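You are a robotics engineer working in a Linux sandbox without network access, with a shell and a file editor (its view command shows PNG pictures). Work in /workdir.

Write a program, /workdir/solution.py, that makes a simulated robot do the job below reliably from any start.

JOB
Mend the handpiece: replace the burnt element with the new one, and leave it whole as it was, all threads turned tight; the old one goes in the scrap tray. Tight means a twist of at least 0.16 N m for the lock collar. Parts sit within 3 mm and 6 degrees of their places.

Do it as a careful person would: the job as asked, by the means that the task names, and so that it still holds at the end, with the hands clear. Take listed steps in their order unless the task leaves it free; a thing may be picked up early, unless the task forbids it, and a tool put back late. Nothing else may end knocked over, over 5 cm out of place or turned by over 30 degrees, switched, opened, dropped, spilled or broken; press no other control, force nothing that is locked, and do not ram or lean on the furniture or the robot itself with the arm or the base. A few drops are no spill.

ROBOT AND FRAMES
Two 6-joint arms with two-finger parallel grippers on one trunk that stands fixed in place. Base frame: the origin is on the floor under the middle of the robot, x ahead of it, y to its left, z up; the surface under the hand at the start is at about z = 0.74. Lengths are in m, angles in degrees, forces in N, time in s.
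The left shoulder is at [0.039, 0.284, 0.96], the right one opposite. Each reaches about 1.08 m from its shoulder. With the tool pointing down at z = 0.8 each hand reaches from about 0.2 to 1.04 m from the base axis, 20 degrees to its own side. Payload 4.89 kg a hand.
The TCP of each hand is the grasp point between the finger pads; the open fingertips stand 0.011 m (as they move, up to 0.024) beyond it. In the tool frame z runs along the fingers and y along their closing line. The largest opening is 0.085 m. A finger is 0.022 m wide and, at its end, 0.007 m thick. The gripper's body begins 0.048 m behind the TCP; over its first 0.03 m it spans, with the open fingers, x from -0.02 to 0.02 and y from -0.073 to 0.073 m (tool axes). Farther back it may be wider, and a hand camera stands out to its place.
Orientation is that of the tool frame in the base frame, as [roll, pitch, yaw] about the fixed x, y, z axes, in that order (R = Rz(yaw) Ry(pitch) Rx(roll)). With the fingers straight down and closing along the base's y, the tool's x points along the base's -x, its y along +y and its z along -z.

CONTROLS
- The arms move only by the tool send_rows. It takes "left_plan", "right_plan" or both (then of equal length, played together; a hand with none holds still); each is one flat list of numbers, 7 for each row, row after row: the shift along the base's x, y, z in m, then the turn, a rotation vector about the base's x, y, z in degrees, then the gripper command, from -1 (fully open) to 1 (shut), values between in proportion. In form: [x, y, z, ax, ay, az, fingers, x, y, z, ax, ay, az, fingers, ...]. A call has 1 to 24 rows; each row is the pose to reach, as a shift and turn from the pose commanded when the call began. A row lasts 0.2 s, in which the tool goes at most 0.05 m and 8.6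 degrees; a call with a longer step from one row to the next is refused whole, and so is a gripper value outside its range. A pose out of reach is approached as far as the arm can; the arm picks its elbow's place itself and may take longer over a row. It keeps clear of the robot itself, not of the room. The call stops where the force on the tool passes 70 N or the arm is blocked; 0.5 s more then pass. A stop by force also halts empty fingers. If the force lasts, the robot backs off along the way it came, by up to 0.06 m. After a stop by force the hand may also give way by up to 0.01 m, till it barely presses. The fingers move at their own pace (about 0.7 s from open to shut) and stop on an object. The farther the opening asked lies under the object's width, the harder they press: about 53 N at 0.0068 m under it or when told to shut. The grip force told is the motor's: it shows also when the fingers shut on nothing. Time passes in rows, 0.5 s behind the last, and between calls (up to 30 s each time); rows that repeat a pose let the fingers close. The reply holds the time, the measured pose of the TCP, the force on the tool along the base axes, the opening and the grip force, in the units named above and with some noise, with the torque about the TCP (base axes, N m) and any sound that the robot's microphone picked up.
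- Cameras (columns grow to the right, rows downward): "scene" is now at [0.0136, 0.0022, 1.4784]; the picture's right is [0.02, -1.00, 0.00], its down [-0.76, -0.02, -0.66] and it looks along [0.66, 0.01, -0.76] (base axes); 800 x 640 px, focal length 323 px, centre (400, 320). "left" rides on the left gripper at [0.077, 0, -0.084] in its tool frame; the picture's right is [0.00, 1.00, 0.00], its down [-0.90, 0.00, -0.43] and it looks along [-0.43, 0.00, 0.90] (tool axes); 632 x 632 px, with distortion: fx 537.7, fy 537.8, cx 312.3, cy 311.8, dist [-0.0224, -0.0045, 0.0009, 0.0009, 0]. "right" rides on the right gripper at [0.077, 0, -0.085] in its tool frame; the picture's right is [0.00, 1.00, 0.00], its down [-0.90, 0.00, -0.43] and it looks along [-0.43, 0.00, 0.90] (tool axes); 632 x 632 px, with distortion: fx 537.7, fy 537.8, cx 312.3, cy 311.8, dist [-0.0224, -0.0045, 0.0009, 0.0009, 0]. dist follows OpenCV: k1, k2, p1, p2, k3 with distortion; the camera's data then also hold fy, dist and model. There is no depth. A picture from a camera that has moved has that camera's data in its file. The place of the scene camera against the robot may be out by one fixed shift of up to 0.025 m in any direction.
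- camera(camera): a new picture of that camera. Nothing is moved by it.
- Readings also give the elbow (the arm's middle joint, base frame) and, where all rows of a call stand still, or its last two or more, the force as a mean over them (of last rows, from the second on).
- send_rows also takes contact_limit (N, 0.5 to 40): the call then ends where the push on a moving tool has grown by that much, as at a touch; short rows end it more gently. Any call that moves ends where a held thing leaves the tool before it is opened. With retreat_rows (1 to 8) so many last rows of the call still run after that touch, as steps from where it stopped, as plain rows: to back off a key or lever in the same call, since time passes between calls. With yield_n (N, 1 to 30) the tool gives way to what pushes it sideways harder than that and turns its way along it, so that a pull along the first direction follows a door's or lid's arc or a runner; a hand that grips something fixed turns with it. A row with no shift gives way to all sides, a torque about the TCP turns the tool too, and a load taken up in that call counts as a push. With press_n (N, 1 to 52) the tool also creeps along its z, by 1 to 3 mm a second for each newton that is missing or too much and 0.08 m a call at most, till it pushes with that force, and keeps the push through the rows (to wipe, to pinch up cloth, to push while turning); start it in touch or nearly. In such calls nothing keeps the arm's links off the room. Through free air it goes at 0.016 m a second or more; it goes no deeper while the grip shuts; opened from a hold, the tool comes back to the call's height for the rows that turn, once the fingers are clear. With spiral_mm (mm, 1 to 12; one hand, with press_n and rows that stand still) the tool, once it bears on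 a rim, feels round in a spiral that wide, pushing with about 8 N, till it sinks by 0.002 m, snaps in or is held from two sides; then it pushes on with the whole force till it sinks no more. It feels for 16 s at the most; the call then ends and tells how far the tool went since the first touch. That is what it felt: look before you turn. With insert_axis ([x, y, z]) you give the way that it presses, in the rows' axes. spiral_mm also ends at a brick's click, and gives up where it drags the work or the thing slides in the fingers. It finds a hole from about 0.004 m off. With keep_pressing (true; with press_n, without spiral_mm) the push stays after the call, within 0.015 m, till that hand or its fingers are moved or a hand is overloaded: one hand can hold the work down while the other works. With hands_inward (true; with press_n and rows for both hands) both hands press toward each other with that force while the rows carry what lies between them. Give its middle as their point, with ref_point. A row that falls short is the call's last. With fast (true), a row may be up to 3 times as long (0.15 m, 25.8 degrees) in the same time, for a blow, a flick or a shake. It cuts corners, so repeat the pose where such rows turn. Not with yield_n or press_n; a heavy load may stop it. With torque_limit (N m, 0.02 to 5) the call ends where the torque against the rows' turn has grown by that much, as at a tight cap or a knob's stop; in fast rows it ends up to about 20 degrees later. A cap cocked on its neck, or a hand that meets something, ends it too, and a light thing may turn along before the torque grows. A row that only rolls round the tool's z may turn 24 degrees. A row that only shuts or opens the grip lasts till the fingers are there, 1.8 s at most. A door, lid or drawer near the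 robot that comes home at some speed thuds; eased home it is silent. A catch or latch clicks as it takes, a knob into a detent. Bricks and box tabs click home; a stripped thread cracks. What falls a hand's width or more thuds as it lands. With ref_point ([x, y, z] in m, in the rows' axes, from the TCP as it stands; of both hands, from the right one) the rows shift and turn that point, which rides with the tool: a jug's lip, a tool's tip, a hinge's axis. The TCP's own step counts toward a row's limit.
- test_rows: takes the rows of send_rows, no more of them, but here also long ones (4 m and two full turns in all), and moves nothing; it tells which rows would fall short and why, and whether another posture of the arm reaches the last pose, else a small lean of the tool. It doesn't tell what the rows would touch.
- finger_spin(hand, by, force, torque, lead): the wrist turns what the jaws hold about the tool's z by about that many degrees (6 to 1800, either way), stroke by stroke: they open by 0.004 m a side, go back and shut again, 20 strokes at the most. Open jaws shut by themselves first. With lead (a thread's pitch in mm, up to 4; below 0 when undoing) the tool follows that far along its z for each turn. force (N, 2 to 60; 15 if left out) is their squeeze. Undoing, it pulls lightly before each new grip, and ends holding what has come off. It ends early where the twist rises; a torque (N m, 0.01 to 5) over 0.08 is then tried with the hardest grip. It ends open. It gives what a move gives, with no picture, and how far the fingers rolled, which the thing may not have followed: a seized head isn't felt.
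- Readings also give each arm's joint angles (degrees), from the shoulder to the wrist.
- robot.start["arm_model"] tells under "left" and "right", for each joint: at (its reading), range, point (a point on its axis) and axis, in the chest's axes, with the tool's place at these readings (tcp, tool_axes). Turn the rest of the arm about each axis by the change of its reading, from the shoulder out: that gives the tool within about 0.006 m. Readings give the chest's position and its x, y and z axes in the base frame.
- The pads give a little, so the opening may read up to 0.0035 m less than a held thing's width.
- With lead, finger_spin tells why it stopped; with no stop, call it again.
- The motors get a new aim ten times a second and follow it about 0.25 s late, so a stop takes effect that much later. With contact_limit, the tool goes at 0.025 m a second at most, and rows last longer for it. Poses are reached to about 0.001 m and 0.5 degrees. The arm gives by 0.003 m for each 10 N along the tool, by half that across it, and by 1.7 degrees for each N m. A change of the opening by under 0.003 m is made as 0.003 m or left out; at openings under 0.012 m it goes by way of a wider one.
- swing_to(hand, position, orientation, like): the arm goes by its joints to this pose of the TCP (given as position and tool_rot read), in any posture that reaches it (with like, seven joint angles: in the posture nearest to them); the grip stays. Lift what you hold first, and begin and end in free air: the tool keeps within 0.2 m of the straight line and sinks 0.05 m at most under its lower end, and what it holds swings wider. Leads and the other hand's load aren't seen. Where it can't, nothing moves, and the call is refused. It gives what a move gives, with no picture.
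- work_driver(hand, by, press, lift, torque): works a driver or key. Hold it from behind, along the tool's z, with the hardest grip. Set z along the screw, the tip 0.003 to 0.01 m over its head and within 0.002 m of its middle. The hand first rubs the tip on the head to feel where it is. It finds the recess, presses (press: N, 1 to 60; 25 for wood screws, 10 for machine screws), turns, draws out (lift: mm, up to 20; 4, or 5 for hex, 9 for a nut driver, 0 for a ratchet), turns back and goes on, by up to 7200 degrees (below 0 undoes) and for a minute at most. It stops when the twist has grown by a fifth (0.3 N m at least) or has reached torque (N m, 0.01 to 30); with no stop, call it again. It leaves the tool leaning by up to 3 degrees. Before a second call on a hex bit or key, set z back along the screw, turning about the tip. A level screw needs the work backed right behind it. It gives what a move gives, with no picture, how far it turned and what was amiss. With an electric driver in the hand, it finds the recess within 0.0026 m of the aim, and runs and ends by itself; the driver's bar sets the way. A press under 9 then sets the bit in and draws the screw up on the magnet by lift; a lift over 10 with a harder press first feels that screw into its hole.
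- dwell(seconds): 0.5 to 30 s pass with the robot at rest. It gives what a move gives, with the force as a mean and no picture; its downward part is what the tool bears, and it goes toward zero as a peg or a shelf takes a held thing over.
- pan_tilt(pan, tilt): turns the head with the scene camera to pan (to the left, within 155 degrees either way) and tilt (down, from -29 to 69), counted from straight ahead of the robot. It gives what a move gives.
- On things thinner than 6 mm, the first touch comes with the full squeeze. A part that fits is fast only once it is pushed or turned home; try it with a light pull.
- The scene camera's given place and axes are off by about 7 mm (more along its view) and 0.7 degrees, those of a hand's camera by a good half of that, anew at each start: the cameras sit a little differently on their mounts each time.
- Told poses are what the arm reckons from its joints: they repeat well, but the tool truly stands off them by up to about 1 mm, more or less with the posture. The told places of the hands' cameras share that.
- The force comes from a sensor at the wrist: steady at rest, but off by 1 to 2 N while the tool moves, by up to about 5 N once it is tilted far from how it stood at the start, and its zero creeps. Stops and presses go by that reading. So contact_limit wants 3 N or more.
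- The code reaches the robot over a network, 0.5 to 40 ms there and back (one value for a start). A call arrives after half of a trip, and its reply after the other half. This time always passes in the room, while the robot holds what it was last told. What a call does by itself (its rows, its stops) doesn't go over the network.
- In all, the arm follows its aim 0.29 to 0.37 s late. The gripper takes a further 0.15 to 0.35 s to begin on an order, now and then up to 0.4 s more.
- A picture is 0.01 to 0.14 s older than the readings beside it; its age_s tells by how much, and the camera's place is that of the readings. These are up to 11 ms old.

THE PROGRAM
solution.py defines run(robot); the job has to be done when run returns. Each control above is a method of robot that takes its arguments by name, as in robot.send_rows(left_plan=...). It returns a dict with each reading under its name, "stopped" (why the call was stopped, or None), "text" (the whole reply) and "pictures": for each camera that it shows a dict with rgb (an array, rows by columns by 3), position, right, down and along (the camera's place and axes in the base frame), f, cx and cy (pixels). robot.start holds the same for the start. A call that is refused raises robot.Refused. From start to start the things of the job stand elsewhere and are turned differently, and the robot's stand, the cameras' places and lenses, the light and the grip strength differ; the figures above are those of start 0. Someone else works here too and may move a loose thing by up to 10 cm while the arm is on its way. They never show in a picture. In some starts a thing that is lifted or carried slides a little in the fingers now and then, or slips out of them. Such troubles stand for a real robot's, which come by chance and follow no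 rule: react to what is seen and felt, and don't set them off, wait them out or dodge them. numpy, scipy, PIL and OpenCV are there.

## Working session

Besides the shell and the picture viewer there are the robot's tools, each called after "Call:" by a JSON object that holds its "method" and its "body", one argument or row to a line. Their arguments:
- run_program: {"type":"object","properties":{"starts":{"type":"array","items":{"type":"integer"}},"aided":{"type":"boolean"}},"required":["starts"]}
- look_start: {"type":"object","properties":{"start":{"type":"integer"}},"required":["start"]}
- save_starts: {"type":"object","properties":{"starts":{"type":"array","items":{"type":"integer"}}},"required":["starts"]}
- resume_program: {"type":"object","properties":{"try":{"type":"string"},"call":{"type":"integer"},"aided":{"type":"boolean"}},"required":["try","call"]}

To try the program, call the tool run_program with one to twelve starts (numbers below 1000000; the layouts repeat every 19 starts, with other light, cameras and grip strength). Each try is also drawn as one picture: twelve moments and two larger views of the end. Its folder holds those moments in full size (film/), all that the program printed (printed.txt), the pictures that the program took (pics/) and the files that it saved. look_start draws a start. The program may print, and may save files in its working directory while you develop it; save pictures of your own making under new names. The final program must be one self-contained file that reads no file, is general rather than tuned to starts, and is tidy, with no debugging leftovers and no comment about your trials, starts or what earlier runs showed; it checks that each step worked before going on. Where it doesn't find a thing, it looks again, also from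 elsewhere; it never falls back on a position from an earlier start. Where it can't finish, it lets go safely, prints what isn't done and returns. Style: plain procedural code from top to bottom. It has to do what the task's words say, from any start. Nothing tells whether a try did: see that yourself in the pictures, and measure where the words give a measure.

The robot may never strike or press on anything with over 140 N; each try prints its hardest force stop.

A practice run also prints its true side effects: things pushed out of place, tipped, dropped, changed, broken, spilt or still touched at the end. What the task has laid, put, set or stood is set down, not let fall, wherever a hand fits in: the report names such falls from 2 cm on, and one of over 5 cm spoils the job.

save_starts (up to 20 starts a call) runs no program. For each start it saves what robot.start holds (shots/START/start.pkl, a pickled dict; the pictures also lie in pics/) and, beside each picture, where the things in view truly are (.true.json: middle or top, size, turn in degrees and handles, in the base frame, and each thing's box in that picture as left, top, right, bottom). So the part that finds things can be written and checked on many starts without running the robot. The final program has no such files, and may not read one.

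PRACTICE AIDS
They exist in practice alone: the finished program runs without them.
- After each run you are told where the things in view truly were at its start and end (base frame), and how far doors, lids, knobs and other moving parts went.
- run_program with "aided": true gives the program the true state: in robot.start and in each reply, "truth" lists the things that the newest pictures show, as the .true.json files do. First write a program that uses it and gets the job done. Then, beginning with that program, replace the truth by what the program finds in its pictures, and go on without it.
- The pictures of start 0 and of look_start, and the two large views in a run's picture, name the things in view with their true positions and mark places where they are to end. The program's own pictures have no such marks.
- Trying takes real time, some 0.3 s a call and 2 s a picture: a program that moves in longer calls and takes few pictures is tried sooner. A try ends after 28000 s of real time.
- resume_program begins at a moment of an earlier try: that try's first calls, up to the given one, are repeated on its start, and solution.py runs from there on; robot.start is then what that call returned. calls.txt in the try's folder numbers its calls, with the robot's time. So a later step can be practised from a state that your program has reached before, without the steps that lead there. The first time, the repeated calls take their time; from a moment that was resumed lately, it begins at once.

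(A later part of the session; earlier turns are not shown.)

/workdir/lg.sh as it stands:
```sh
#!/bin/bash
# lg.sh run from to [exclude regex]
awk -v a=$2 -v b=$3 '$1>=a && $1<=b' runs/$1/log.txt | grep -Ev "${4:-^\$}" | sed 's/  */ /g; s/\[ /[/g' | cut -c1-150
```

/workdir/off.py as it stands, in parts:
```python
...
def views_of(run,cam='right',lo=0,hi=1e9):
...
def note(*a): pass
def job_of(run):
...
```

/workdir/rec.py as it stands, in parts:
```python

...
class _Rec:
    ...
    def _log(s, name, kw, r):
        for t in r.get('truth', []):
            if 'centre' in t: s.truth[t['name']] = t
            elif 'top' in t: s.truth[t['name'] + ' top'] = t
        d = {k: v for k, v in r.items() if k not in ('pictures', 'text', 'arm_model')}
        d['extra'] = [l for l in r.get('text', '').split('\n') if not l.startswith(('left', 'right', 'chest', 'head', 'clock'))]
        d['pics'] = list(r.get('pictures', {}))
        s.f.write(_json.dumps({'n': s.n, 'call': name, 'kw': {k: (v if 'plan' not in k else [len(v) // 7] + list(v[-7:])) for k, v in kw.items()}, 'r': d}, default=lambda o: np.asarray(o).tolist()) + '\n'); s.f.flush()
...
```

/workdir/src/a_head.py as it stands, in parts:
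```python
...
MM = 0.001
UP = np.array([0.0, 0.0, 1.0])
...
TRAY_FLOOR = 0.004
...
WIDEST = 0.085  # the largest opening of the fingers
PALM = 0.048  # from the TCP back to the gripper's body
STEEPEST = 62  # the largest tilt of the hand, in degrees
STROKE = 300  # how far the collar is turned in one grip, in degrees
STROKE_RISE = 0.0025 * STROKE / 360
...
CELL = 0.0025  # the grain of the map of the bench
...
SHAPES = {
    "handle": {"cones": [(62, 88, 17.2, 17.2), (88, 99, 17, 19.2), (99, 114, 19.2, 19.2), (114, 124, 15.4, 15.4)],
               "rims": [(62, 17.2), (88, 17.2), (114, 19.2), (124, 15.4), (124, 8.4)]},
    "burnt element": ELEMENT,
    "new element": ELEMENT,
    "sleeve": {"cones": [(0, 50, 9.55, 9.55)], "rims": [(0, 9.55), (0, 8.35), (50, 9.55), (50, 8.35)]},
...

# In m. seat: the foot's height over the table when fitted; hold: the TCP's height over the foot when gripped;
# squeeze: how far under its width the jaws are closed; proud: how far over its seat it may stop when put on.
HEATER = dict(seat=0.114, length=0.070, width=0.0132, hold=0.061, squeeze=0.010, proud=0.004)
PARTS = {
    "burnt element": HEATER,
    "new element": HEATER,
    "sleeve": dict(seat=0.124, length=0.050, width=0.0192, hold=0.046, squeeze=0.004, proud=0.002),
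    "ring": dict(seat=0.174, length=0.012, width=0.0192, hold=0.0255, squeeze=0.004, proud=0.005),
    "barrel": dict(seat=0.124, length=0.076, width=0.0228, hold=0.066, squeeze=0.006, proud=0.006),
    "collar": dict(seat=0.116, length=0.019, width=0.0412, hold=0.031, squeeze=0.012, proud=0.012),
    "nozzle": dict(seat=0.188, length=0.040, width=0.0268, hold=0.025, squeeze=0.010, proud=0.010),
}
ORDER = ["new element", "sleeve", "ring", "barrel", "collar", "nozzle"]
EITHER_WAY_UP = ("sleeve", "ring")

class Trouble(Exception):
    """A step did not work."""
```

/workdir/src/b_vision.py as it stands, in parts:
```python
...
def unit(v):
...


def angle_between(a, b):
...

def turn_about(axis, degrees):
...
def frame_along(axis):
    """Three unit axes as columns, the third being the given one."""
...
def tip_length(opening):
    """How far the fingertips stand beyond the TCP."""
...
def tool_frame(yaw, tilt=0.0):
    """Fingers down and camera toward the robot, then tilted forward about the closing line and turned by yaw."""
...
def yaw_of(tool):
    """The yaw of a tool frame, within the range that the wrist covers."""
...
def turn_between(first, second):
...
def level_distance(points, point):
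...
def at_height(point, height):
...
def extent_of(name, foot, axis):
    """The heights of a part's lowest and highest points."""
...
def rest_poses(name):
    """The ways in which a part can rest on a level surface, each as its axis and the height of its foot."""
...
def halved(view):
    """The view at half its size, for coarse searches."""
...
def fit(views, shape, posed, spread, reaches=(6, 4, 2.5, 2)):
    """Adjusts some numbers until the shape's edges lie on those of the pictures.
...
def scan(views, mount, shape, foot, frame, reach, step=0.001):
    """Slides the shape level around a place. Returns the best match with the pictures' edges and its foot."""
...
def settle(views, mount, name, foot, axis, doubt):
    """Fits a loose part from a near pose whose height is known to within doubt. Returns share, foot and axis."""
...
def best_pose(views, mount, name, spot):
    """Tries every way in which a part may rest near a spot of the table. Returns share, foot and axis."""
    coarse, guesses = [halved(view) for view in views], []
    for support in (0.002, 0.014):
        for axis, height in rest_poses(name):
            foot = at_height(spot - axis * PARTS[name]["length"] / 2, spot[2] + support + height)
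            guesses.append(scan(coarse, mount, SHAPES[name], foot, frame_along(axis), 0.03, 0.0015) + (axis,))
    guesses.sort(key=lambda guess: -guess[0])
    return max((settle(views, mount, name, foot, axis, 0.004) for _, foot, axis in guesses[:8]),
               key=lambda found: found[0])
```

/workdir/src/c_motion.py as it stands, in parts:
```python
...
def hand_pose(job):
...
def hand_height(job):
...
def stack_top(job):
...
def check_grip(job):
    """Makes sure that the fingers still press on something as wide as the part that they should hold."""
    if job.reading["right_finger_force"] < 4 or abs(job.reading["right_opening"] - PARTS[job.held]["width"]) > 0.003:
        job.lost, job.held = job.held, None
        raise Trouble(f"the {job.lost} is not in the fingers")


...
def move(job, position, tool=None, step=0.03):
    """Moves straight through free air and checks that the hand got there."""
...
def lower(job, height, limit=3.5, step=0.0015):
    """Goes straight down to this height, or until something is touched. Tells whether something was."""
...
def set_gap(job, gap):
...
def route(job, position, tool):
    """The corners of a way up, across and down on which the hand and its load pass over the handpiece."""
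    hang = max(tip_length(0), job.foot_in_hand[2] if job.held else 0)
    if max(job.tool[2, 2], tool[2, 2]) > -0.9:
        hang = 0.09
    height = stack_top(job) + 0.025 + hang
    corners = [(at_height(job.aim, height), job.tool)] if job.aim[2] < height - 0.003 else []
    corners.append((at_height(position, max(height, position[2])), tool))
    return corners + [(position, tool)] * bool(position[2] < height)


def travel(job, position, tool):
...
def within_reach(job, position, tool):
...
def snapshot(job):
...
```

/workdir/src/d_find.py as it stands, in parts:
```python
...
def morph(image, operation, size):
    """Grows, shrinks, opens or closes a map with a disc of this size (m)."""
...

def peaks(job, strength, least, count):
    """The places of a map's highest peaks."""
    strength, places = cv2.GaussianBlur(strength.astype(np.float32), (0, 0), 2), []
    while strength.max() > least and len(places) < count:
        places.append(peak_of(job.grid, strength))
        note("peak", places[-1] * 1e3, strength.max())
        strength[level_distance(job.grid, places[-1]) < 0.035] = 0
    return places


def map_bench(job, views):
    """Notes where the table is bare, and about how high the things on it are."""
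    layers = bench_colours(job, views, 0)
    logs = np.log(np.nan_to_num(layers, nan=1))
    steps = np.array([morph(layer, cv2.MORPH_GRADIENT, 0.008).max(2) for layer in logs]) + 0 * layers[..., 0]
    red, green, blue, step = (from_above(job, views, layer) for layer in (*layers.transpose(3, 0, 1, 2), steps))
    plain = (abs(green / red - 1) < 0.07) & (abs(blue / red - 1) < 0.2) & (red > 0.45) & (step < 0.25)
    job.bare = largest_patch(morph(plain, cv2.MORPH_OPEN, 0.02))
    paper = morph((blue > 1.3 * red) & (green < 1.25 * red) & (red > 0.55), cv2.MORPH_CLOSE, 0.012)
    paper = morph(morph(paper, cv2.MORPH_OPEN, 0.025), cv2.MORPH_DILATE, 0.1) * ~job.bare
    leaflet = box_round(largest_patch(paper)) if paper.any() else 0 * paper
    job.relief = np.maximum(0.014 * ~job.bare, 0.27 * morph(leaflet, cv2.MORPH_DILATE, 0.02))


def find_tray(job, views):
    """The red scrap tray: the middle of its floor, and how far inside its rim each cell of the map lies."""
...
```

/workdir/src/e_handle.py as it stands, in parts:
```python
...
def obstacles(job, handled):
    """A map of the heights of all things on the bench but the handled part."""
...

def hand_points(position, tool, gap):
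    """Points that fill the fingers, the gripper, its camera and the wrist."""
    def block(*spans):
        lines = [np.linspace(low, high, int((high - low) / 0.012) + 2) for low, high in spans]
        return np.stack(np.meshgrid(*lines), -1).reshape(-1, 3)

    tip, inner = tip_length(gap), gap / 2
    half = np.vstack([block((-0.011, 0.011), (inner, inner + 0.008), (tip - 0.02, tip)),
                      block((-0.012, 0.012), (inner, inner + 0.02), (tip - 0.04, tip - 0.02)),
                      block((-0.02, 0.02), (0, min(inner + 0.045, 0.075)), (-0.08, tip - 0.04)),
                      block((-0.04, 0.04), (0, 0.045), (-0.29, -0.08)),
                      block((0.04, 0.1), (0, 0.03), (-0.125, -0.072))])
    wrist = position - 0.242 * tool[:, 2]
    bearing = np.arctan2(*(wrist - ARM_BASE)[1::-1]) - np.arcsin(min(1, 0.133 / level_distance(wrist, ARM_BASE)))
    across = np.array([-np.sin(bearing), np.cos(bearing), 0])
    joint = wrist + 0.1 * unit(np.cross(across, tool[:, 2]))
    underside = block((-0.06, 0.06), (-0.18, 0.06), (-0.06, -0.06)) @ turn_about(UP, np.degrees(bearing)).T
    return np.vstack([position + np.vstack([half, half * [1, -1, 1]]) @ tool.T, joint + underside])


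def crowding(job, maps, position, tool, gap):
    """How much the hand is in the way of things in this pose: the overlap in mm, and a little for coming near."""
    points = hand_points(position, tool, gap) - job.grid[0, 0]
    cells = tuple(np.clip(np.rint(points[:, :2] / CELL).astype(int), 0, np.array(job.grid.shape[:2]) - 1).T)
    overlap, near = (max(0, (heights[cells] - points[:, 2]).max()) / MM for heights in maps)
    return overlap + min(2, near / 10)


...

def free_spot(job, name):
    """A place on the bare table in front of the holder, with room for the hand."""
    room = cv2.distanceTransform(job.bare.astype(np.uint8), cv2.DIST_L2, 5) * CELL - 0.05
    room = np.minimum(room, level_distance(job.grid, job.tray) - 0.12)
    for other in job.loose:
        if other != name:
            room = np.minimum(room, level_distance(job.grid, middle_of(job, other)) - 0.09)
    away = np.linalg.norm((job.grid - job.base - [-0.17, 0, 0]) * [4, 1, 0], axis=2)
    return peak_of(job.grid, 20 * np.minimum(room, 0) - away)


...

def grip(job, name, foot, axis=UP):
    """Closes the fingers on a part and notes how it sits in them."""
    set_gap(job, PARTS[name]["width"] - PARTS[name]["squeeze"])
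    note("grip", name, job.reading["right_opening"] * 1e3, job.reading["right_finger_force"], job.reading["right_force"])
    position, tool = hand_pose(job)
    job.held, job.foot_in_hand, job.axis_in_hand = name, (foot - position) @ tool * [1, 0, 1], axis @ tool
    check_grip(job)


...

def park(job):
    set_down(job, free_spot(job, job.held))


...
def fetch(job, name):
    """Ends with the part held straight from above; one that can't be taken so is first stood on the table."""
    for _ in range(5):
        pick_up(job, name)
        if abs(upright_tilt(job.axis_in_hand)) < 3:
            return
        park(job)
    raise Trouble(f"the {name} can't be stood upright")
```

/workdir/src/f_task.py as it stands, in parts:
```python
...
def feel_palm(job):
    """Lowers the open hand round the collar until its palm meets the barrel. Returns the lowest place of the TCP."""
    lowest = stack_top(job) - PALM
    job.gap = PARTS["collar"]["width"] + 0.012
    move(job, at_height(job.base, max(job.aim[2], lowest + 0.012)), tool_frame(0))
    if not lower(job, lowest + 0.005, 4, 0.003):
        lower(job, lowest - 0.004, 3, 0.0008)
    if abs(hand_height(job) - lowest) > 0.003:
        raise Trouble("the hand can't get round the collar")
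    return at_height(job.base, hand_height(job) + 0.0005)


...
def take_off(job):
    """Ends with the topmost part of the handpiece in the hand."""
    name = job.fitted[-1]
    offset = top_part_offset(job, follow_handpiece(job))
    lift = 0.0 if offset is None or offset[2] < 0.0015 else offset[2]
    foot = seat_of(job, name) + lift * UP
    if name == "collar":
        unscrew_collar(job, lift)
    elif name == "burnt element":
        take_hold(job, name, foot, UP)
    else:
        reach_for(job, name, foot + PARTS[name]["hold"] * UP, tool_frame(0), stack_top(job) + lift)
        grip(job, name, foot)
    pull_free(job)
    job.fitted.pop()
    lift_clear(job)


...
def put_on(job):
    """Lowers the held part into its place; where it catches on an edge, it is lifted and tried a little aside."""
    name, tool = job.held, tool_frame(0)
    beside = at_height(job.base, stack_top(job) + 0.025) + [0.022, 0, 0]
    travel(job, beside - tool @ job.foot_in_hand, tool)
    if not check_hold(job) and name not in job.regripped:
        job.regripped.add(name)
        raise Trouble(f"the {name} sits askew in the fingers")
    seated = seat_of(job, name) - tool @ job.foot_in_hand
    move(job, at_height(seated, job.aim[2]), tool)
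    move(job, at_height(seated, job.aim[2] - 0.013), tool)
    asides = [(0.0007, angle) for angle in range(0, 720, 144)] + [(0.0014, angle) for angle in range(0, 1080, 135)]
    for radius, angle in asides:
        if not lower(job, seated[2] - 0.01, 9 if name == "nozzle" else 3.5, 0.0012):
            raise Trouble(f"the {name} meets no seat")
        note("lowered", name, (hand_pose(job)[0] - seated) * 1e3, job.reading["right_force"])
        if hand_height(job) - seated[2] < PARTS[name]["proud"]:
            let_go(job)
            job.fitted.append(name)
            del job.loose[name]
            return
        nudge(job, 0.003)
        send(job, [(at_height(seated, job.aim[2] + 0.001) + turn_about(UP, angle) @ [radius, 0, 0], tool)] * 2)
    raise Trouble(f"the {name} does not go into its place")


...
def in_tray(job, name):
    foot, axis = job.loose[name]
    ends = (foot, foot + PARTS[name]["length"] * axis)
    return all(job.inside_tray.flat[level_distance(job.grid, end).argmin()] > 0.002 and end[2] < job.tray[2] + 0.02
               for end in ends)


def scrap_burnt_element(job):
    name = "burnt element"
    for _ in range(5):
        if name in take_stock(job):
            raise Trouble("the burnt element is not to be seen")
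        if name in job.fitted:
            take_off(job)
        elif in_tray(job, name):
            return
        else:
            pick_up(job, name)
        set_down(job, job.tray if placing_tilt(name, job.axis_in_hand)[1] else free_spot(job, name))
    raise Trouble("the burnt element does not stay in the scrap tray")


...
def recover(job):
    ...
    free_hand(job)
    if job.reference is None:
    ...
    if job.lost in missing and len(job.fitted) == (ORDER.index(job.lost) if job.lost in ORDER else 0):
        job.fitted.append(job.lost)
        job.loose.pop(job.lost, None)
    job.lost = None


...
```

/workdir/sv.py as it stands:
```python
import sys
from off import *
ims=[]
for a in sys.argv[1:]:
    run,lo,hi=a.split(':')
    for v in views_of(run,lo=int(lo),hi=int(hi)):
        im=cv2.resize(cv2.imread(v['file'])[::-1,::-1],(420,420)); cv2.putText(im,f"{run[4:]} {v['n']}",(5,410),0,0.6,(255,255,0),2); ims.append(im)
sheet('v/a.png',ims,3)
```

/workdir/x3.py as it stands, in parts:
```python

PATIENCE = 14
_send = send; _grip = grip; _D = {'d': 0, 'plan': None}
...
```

```bash
cd /workdir && python - <<'E'
def edit(path):
    global s,cur
    cur=path; s=open(path).read()
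def rep(a,b):
    global s
    assert s.count(a)==1,a
    s=s.replace(a,b); open(cur,'w').write(s)
def between(a,b): return s[s.index(a):s.index(b) if b else None]

edit('src/a_head.py')
rep(between('# In m. seat','ORDER ='),'''# In m. seat: the foot's height over the table when fitted; hold: the TCP's height over the foot when gripped;
# squeeze: how far under its width the jaws are closed; proud: how far over its seat it may stop when put on;
# lies: its axis' angle from upright when it lies on its side, in degrees.
HEATER = dict(seat=0.114, length=0.070, width=0.0132, hold=0.061, squeeze=0.010, proud=0.004, lies=91)
PARTS = {
    "burnt element": HEATER,
    "new element": HEATER,
    "sleeve": dict(seat=0.124, length=0.050, width=0.0192, hold=0.046, squeeze=0.004, proud=0.002, lies=90),
    "ring": dict(seat=0.174, length=0.012, width=0.0192, hold=0.0255, squeeze=0.004, proud=0.005, lies=90),
    "barrel": dict(seat=0.124, length=0.076, width=0.0228, hold=0.066, squeeze=0.006, proud=0.006, lies=92),
    "collar": dict(seat=0.116, length=0.019, width=0.0412, hold=0.031, squeeze=0.012, proud=0.012, lies=90),
    "nozzle": dict(seat=0.188, length=0.040, width=0.0268, hold=0.025, squeeze=0.010, proud=0.010, lies=109),
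}
''')
rep('STROKE = 300','YAWS = range(-135, 210, 15)  # the turns of the hand that are tried, in degrees\nSTROKE = 300')

edit('src/b_vision.py')
rep(between('    coarse, guesses = [halved',None),'''    coarse, guesses = [halved(view) for view in views], []
    for supports in ((0, TRAY_FLOOR), (0.01, 0.014, 0.018)):
        for axis, height in rest_poses(name):
            foot = at_height(spot - axis * PARTS[name]["length"] / 2, spot[2] + np.mean(supports) + height)
            score, foot = scan(coarse, mount, SHAPES[name], foot, frame_along(axis), 0.03, 0.0015)
            guesses.append((score, axis, [at_height(foot, spot[2] + support + height) for support in supports]))
    found = []
    for _, axis, feet in sorted(guesses, key=lambda guess: -guess[0])[:8]:
        _, foot = max((scan(views, mount, SHAPES[name], foot, frame_along(axis), 0.005, 0.0007) for foot in feet),
                      key=lambda match: match[0])
        found.append(settle(views, mount, name, foot, axis, 0.003))
    return max(found, key=lambda pose: pose[0])
''')

edit('src/c_motion.py')
rep('abs(job.reading["right_opening"] - PARTS[job.held]["width"]) > 0.003','abs(job.reading["right_opening"] - job.width) > 0.003')
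rep('stack_top(job) + 0.025 + hang','stack_top(job) + 0.035 + hang')
rep('        hang = 0.09','        hang = 0.08')

edit('src/d_find.py')
rep('0.014 * ~job.bare, 0.27 *','0.014 * morph(~job.bare, cv2.MORPH_ERODE, 0.008),\n                            0.27 *')
rep('''def peaks(job''','''def cells_of(job, points):
    """The indices of the map's cells under these points."""
    cells = np.rint((points - job.grid[0, 0])[:, :2] / CELL).astype(int)
    return tuple(np.clip(cells, 0, np.array(job.grid.shape[:2]) - 1).T)


def peaks(job''')

edit('src/e_handle.py')
rep(between('def crowding','def free_spot'),'''def crowding(job, maps, points):
    """How badly these points run into things, with a little for coming near them."""
    overlap, near = (np.maximum(0, heights[cells_of(job, points)] + job.base[2] - points[:, 2]) / MM
                     for heights in maps)
    return 3 * np.sqrt(overlap.sum()) + min(3, np.sqrt(near.sum()) / 6)


def upright_tilt(axis_in_hand):
    """The tilt of the hand at which a part that is held by its sides stands upright."""
    return np.degrees(np.arctan2(-axis_in_hand[0], -axis_in_hand[2]))


def placing_tilt(name, axis_in_hand):
    """The hand's tilt for putting a held part down, and whether it then lies. Only the burnt element is meant to."""
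    if abs(axis_in_hand[1]) > 0.5:
        return 0.0, True
    tilt = upright_tilt(axis_in_hand)
    laid = abs(tilt) > (90 - STEEPEST if name == "burnt element" else STEEPEST)
    return tilt - np.copysign(PARTS[name]["lies"], tilt) * laid, laid


def side_grasps(name, foot, axis):
    """The ways to grip a part by its sides, each as (cost, position, tool)."""
    part, floor = PARTS[name], extent_of(name, foot, axis)[0] + 0.0015
    low, high, _, _ = min(SHAPES[name]["cones"], key=lambda cone: abs((cone[2] + cone[3]) * MM - part["width"]))
    for yaw in YAWS:
        closing = tool_frame(yaw)[:, 1]
        if abs(closing @ axis) > 0.14:
            continue
        square = Rotation.from_rotvec(np.cross(closing, unit(closing - (closing @ axis) * axis))).as_matrix()
        for tilt in range(-60, 61, 15):
            tool = square @ tool_frame(yaw, tilt)
            cost = abs(yaw) / 400 + abs(tilt) / 120
            final_tilt, laid = placing_tilt(name, axis @ tool)
            if axis[2] > 0.995 and tilt == 0 and name != "burnt element":
                for aside in (0, 0.005, -0.005):
                    yield cost + 600 * abs(aside), foot + part["hold"] * UP + aside * tool[:, 0], tool
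            elif abs(final_tilt) <= STEEPEST:
                cost += (4 if laid == (name == "burnt element") else 10) + abs(final_tilt + 30) / 40
                for share in (0.2, 0.5, 0.8):
                    point = foot + axis * (low + share * (high - low)) * MM
                    depth = min(0.01, (point[2] - floor - 0.011 * abs(tool[2, 0])) / -tool[2, 2])
                    if depth > 0.0025:
                        yield (cost + 2 * abs(share - 0.5) + 250 * (0.01 - depth),
                               point + (depth - tip_length(part["width"])) * tool[:, 2], tool)


def end_grasps(name, foot, axis):
    """The ways to grip a lying part by its ends, for when it has rolled against something."""
    length = PARTS[name]["length"]
    position = at_height(foot + axis * length / 2, extent_of(name, foot, axis)[0] + 0.002 + tip_length(length))
    for quarter in (-90, 90, 270):
        yaw = np.degrees(np.arctan2(axis[1], axis[0])) + quarter
        if abs(axis[2]) < 0.5 and YAWS[0] <= yaw <= YAWS[-1]:
            for aside in (0, 0.007, -0.007):
                yield 12 + 200 * abs(aside), position + aside * tool_frame(yaw)[:, 0], tool_frame(yaw)


def grasp_choices(job, maps, name, foot, axis):
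    """All ways to grip a part. Their cost grows where the hand has little room or was held up before."""
    part, choices = PARTS[name], []
    for pose in [(foot, axis)] + [(foot + part["length"] * axis, -axis)] * (name in EITHER_WAY_UP):
        for grasps, width in ((side_grasps, part["width"]), (end_grasps, part["length"])):
            for cost, position, tool in grasps(name, *pose):
                cost += crowding(job, maps, hand_points(position, tool, open_round(width)))
                for place, turned in job.blocked:
                    apart = level_distance(position + 0.02 * tool[:, 2], place + 0.02 * turned[:, 2])
                    cost += 8 * (apart < 0.006 and abs(tool[:, 1] @ turned[:, 1]) > 0.9)
                    cost += 5 * (apart < 0.04 and np.linalg.norm(turn_between(tool, turned)) < 0.3)
                choices.append(SimpleNamespace(cost=cost, hand=[(position, tool)], part=pose, width=width))
    return choices


def first_within_reach(job, choices):
    """The cheapest of the choices whose hand poses the arm can all get to."""
    too_far = []
    for choice in sorted(choices, key=lambda choice: choice.cost):
        if any(np.abs(tool - other).max() < 0.1 for _, tool in choice.hand for other in too_far):
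            continue
        failed = [tool for position, tool in choice.hand if not within_reach(job, position, tool)]
        if not failed:
            note("choice", choice.cost, [(round(yaw_of(t)), round(np.degrees(np.arcsin(-t[2, 0])))) for _, t in choice.hand], len(too_far))
            return choice
        too_far += failed
    raise Trouble("the hand can't get to the place")


''')
rep(between('def grip(','def park'),'''def grip(job, name, foot, axis=UP, width=None):
    """Closes the fingers on a part and notes how it sits in them."""
    job.width = width or PARTS[name]["width"]
    set_gap(job, job.width - PARTS[name]["squeeze"])
    note("grip", name, job.reading["right_opening"] * 1e3, job.reading["right_finger_force"], job.reading["right_force"])
    position, tool = hand_pose(job)
    job.held, job.foot_in_hand, job.axis_in_hand = name, (foot - position) @ tool, axis @ tool
    job.foot_in_hand[1] = -job.axis_in_hand[1] * PARTS[name]["length"] / 2
    check_grip(job)


def let_go(job):
    job.held = None
    set_gap(job, open_round(job.reading["right_opening"]))


def reach_for(job, position, tool, width, top):
    """Brings the open fingers down round a part of this width whose top is at this height."""
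    job.gap = open_round(width)
    travel(job, at_height(position, max(top + 0.036, position[2] + 0.03)), tool)
    touched = lower(job, position[2] + 0.006, 4, 0.0025) or lower(job, position[2], 4, 0.001)
    if touched and hand_height(job) > position[2] + 0.0025:
        job.blocked.append((position, tool))
        raise Trouble("something is in the way of the hand")


def take_hold(job, name, foot, axis):
    """Grips a part in the way that best suits its pose and its surroundings."""
    choice = first_within_reach(job, grasp_choices(job, obstacles(job, name), name, foot, axis))
    reach_for(job, *choice.hand[0], choice.width, extent_of(name, foot, axis)[1])
    grip(job, name, *choice.part, choice.width)


def check_hold(job):
    """Looks at the held part and allows for its having slid along the fingers. Tells whether it sits straight."""
    view, (position, tool) = snapshot(job), hand_pose(job)
    foot, frame = position + tool @ job.foot_in_hand, frame_along(tool @ job.axis_in_hand)
    best, slide = 0.0, 0.0
    for start in np.arange(-0.014, 0.025, 0.002):
        shift, share = fit([view], SHAPES[job.held], lambda x: (foot + tool @ (x + start * UP), frame, job.mount),
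                           [0.00002, 0.0005, 0.001], (4, 3, 2))
        share -= min(0.1, 20 * abs(start + shift[2]))
        if share > best:
            best, slide = share, start + shift[2]
    note("hold", job.held, best, slide * 1e3)
    if best > 0.33 and abs(slide) > 0.002:
        job.foot_in_hand = job.foot_in_hand + slide * UP
    return best > 0.33


def set_down(job, spot):
    """Stands or lays the held part with its middle over this spot; laid so that it can best be taken up again."""
    name, length = job.held, PARTS[job.held]["length"]
    maps, (tilt, laid), choices = obstacles(job, name), placing_tilt(name, job.axis_in_hand), []
    for yaw in YAWS:
        tool = tool_frame(yaw, tilt)
        foot, axis = tool @ job.foot_in_hand, tool @ job.axis_in_hand
        lowest = min(extent_of(name, foot, axis)[0], tip_length(job.width) * tool[2, 2] - 0.011 * abs(tool[2, 0]))
        position = at_height(spot - foot - axis * length / 2, spot[2] - lowest)
        swept = np.vstack([hand_points(position, tool, open_round(job.width)),
                           position + foot + np.outer(np.linspace(0, length, 15), axis)])
        cost = crowding(job, maps, swept) + abs(yaw - yaw_of(job.tool)) / 400
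        if laid and name != "burnt element":
            choices += [SimpleNamespace(cost=cost + then.cost, hand=[(position, tool)] + then.hand)
                        for then in grasp_choices(job, maps, name, position + foot, axis)]
        else:
            choices.append(SimpleNamespace(cost=cost, hand=[(position, tool)]))
    position, tool = first_within_reach(job, choices).hand[0]
    travel(job, position + 0.04 * UP, tool)
    if not lower(job, position[2] - 0.02, 3, 0.0012) or laid and hand_height(job) > position[2] + 0.014:
        raise Trouble(f"the {name} can't be set down there")
    note("set", name, (hand_height(job) - position[2]) * 1e3)
    foot, axis = hand_pose(job)[0] + tool @ job.foot_in_hand, tool @ job.axis_in_hand if laid else UP
    job.loose[name] = (foot + (spot[2] - extent_of(name, foot, axis)[0]) * UP, axis)
    let_go(job)
    move(job, job.aim + 0.05 * UP, step=0.015)


''')
rep('if abs(upright_tilt(job.axis_in_hand)) < 3:','if angle_between(job.axis_in_hand, -UP) < 3:')
rep('''def hand_points''','''def open_round(width):
    """The opening at which the fingers pass a thing of this width."""
    return min(WIDEST, width + 0.012)


def hand_points''')

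edit('src/f_task.py')
rep('''reach_for(job, name, foot + PARTS[name]["hold"] * UP, tool_frame(0), stack_top(job) + lift)''','''reach_for(job, foot + PARTS[name]["hold"] * UP, tool_frame(0), PARTS[name]["width"], stack_top(job) + lift)''')
rep('job.gap = PARTS["collar"]["width"] + 0.012','job.gap = open_round(PARTS["collar"]["width"])')
rep('''        job.fitted.append(job.lost)
        job.loose.pop(job.lost, None)
''','''        job.fitted.append(job.lost)
''')
rep(between('    ends = (foot, foot + PARTS','def scrap_burnt'),'''    ends = np.array([foot, foot + PARTS[name]["length"] * axis])
    return job.inside_tray[cells_of(job, ends)].min() > 0.002 and ends[:, 2].max() < job.tray[2] + 0.02


''')
rep("stack_top(job) + 0.025) + [0.022","stack_top(job) + 0.035) + [0.022")
rep("    move(job, at_height(seated, job.aim[2] - 0.013), tool)\n","    move(job, at_height(seated, stack_top(job) + 0.015 + job.foot_in_hand[2]), tool)\n")
E
cat > t12.py <<'E'
from off import *
import time,off
run='023_start27'; job=job_of(run); V=views_of(run,lo=642,hi=656)
t=time.time(); print(best_pose(V,job.mount,'barrel',np.array([430.72,192.46,739.9])*MM),time.time()-t)
run='023_start24'; job=job_of(run); V=views_of(run,lo=27,hi=47)[:6]; map_bench(job,V); find_tray(job,V); job.blocked=[]; job.fitted=[]
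job.loose={'collar':(np.array([.387,-.123,.74]),UP),'nozzle':(np.array([.393,-.034,.74]),UP),'ring':(np.array([.401,-.214,.74]),UP)}
def show(name,foot,axis):
    t=time.time(); C=sorted(grasp_choices(job,obstacles(job,name),name,foot,unit(axis)),key=lambda c:c.cost)
    print(name,len(C),round(time.time()-t,2),[(round(c.cost,1),round(yaw_of(c.hand[0][1])),round(np.degrees(np.arcsin(-c.hand[0][1][2,0]))),c.width,((c.hand[0][0]-foot)*1e3).round()) for c in C[:3]])
show('new element',np.array([422.14,-89.34,748.77])*MM,[-0.21,-0.98,-0.02])
for d in (0.07,0.08,0.09): show('new element',job.base+[-d,0.035,0.008],[0.07,-1,-0.02])
show('ring',job.base+[-0.072,0,0],UP)
show('ring',job.base+[-0.072,0,0.0096],[0,1,0])
show('nozzle',job.base+[-0.17,0,0.017],turn_about([1,0,0],109)@UP)
show('collar',job.base+[-0.17,0,0.019],-UP)
show('barrel',job.base+[-0.17,0.08,0.076],-UP)
E
python t12.py | sed 's/np.float64//g; s/array//g; s/  */ /g'
```

```text
(0.914951503276825, ([0.43, 0.19, 0.74]), ([ 0., -0., 1.])) 8.09528923034668
new element 24 0.07 [((12.0), -12, 0, 0.07, ([ -7., -34., 10.])), ((12.0), 168, 0, 0.07, ([ -7., -34., 10.])), ((13.4), -12, 0, 0.07, ([ -0., -36., 10.]))]
new element 24 0.06 [((15.6), 4, 0, 0.07, ([ -5., -35., 10.])), ((32.4), 4, 0, 0.07, ([ 2., -35., 10.])), ((58.9), 4, 0, 0.07, ([ 9., -34., 10.]))]
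new element 24 0.07 [((13.2), 4, 0, 0.07, ([ 2., -35., 10.])), ((14.4), 4, 0, 0.07, ([ -5., -35., 10.])), ((33.8), 4, 0, 0.07, ([ 9., -34., 10.]))]
new element 24 0.06 [((13.0), 4, 0, 0.07, ([ 2., -35., 10.])), ((13.4), 4, 0, 0.07, ([ -5., -35., 10.])), ((14.4), 4, 0, 0.07, ([ 9., -34., 10.]))]
ring 207 0.16 [((4.5), 0, 0, 0.0192, ([-5., 0., 25.])), ((12.1), 180, -30, 0.0192, ([-10., 0., 28.])), ((12.3), 165, -30, 0.0192, ([-10., 3., 28.]))]
ring 72 0.08 [((14.6), 0, 0, 0.012, ([-7., 6., 16.])), ((14.6), 0, 0, 0.012, ([-7., 6., 16.])), ((36.6), 0, 0, 0.012, ([ 0., 6., 16.]))]
nozzle 60 0.08 [((7.3), -90, -60, 0.0268, ([ 0., -14., 6.])), ((7.4), -90, -60, 0.0268, ([ 0., -21., 6.])), ((9.3), -90, -60, 0.0268, ([ 0., -27., 6.]))]
collar 184 0.15 [((14.7), 0, 30, 0.0412, ([-6., 0., 7.])), ((14.8), 0, 45, 0.0412, ([-10., 0., 6.])), ((14.8), -15, 30, 0.0412, ([-6., 2., 7.]))]
barrel 414 0.29 [((10.7), 0, 45, 0.0228, ([-10., 0., -29.])), ((10.7), -15, 45, 0.0228, ([ -9., 3., -29.])), ((10.7), 15, 45, 0.0228, ([ -9., -3., -29.]))]
```

```bash
cd /workdir && cat > ed.py <<'E'
def edit(path):
    global s,cur
    cur=path; s=open(path).read()
def rep(a,b):
    global s
    assert s.count(a)==1,(s.count(a),a)
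    s=s.replace(a,b); open(cur,'w').write(s)
def between(a,b): return s[s.index(a):s.index(b,s.index(a)) if b else None]
E
python - <<'E'
from ed import *
edit('src/e_handle.py')
rep(between('    laid = abs(tilt) > (90','def side_grasps'),'''    if abs(tilt) > (90 - STEEPEST if name == "burnt element" else STEEPEST):
        return tilt - np.copysign(PARTS[name]["lies"], tilt), True
    rights_itself = PARTS[name]["length"] < 2 * PARTS[name]["width"]
    return min(tilt, 42) if rights_itself else tilt, False


def placing_height(name, foot_in_hand, axis_in_hand, width, tool):
    """The TCP's height over a surface when the held part or the fingertips touch it."""
    fingertips = tip_length(width) * tool[2, 2] - 0.011 * abs(tool[2, 0])
    return -min(extent_of(name, tool @ foot_in_hand, tool @ axis_in_hand)[0], fingertips)


''')
rep(between('                    if depth > 0.0025:','def end_grasps'),'''                    position = point + (depth - tip_length(part["width"])) * tool[:, 2]
                    final = tool_frame(0, final_tilt)
                    height = placing_height(name, (foot - position) @ tool, axis @ tool, part["width"], final)
                    if depth > 0.0025 and height + (final @ CAMERA_CORNER)[2] > 0.004:
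                        yield cost + 2 * abs(share - 0.6) + 250 * (0.01 - depth), position, tool


''')
rep(between('        lowest = min(extent_of','        swept'),'''        height = placing_height(name, job.foot_in_hand, job.axis_in_hand, job.width, tool)
        position = at_height(spot - foot - axis * length / 2, spot[2] + height)
''')
rep("yield 12 + 200","yield 15 + 200")
rep("block((0.04, 0.1), (0, 0.03), (-0.125, -0.072))","block((0.04, CAMERA_CORNER[0]), (0, 0.03), (-0.125, CAMERA_CORNER[2]))")
edit('src/a_head.py')
rep("STEEPEST =","CAMERA_CORNER = np.array([0.1, 0, -0.072])  # the outermost corner of the hand's camera, in the tool frame\nSTEEPEST =")
E
python t12.py | sed 's/np.float64//g; s/array//g; s/  */ /g' | tail -4; sed -i 's/^PATIENCE = 14/PATIENCE = 9/' x3.py; sed -i "s/if not l.startswith(('left', 'right', 'chest', 'head', 'clock'))/if name == 'test_rows' or not l.startswith(('left', 'right', 'chest', 'head', 'clock'))/" rec.py; ./mk.sh dev x3.py
```

```text
ring 72 0.1 [((17.6), 0, 0, 0.012, ([-7., 6., 16.])), ((17.6), 0, 0, 0.012, ([-7., 6., 16.])), ((39.6), 0, 0, 0.012, ([ 0., 6., 16.]))]
nozzle 57 0.08 [((7.3), -90, -60, 0.0268, ([ 0., -14., 6.])), ((7.4), -90, -60, 0.0268, ([ 0., -21., 6.])), ((8.9), -90, -60, 0.0268, ([ 0., -27., 6.]))]
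collar 138 0.16 [((14.9), 0, 30, 0.0412, ([-6., 0., 7.])), ((15.0), 0, 45, 0.0412, ([-10., 0., 6.])), ((15.0), -15, 30, 0.0412, ([-6., 2., 7.]))]
barrel 345 0.28 [((10.9), 0, 45, 0.0228, ([-10., 0., -29.])), ((10.9), -15, 45, 0.0228, ([ -9., 3., -29.])), ((10.9), 15, 45, 0.0228, ([ -9., -3., -29.]))]
1464 solution.py
```

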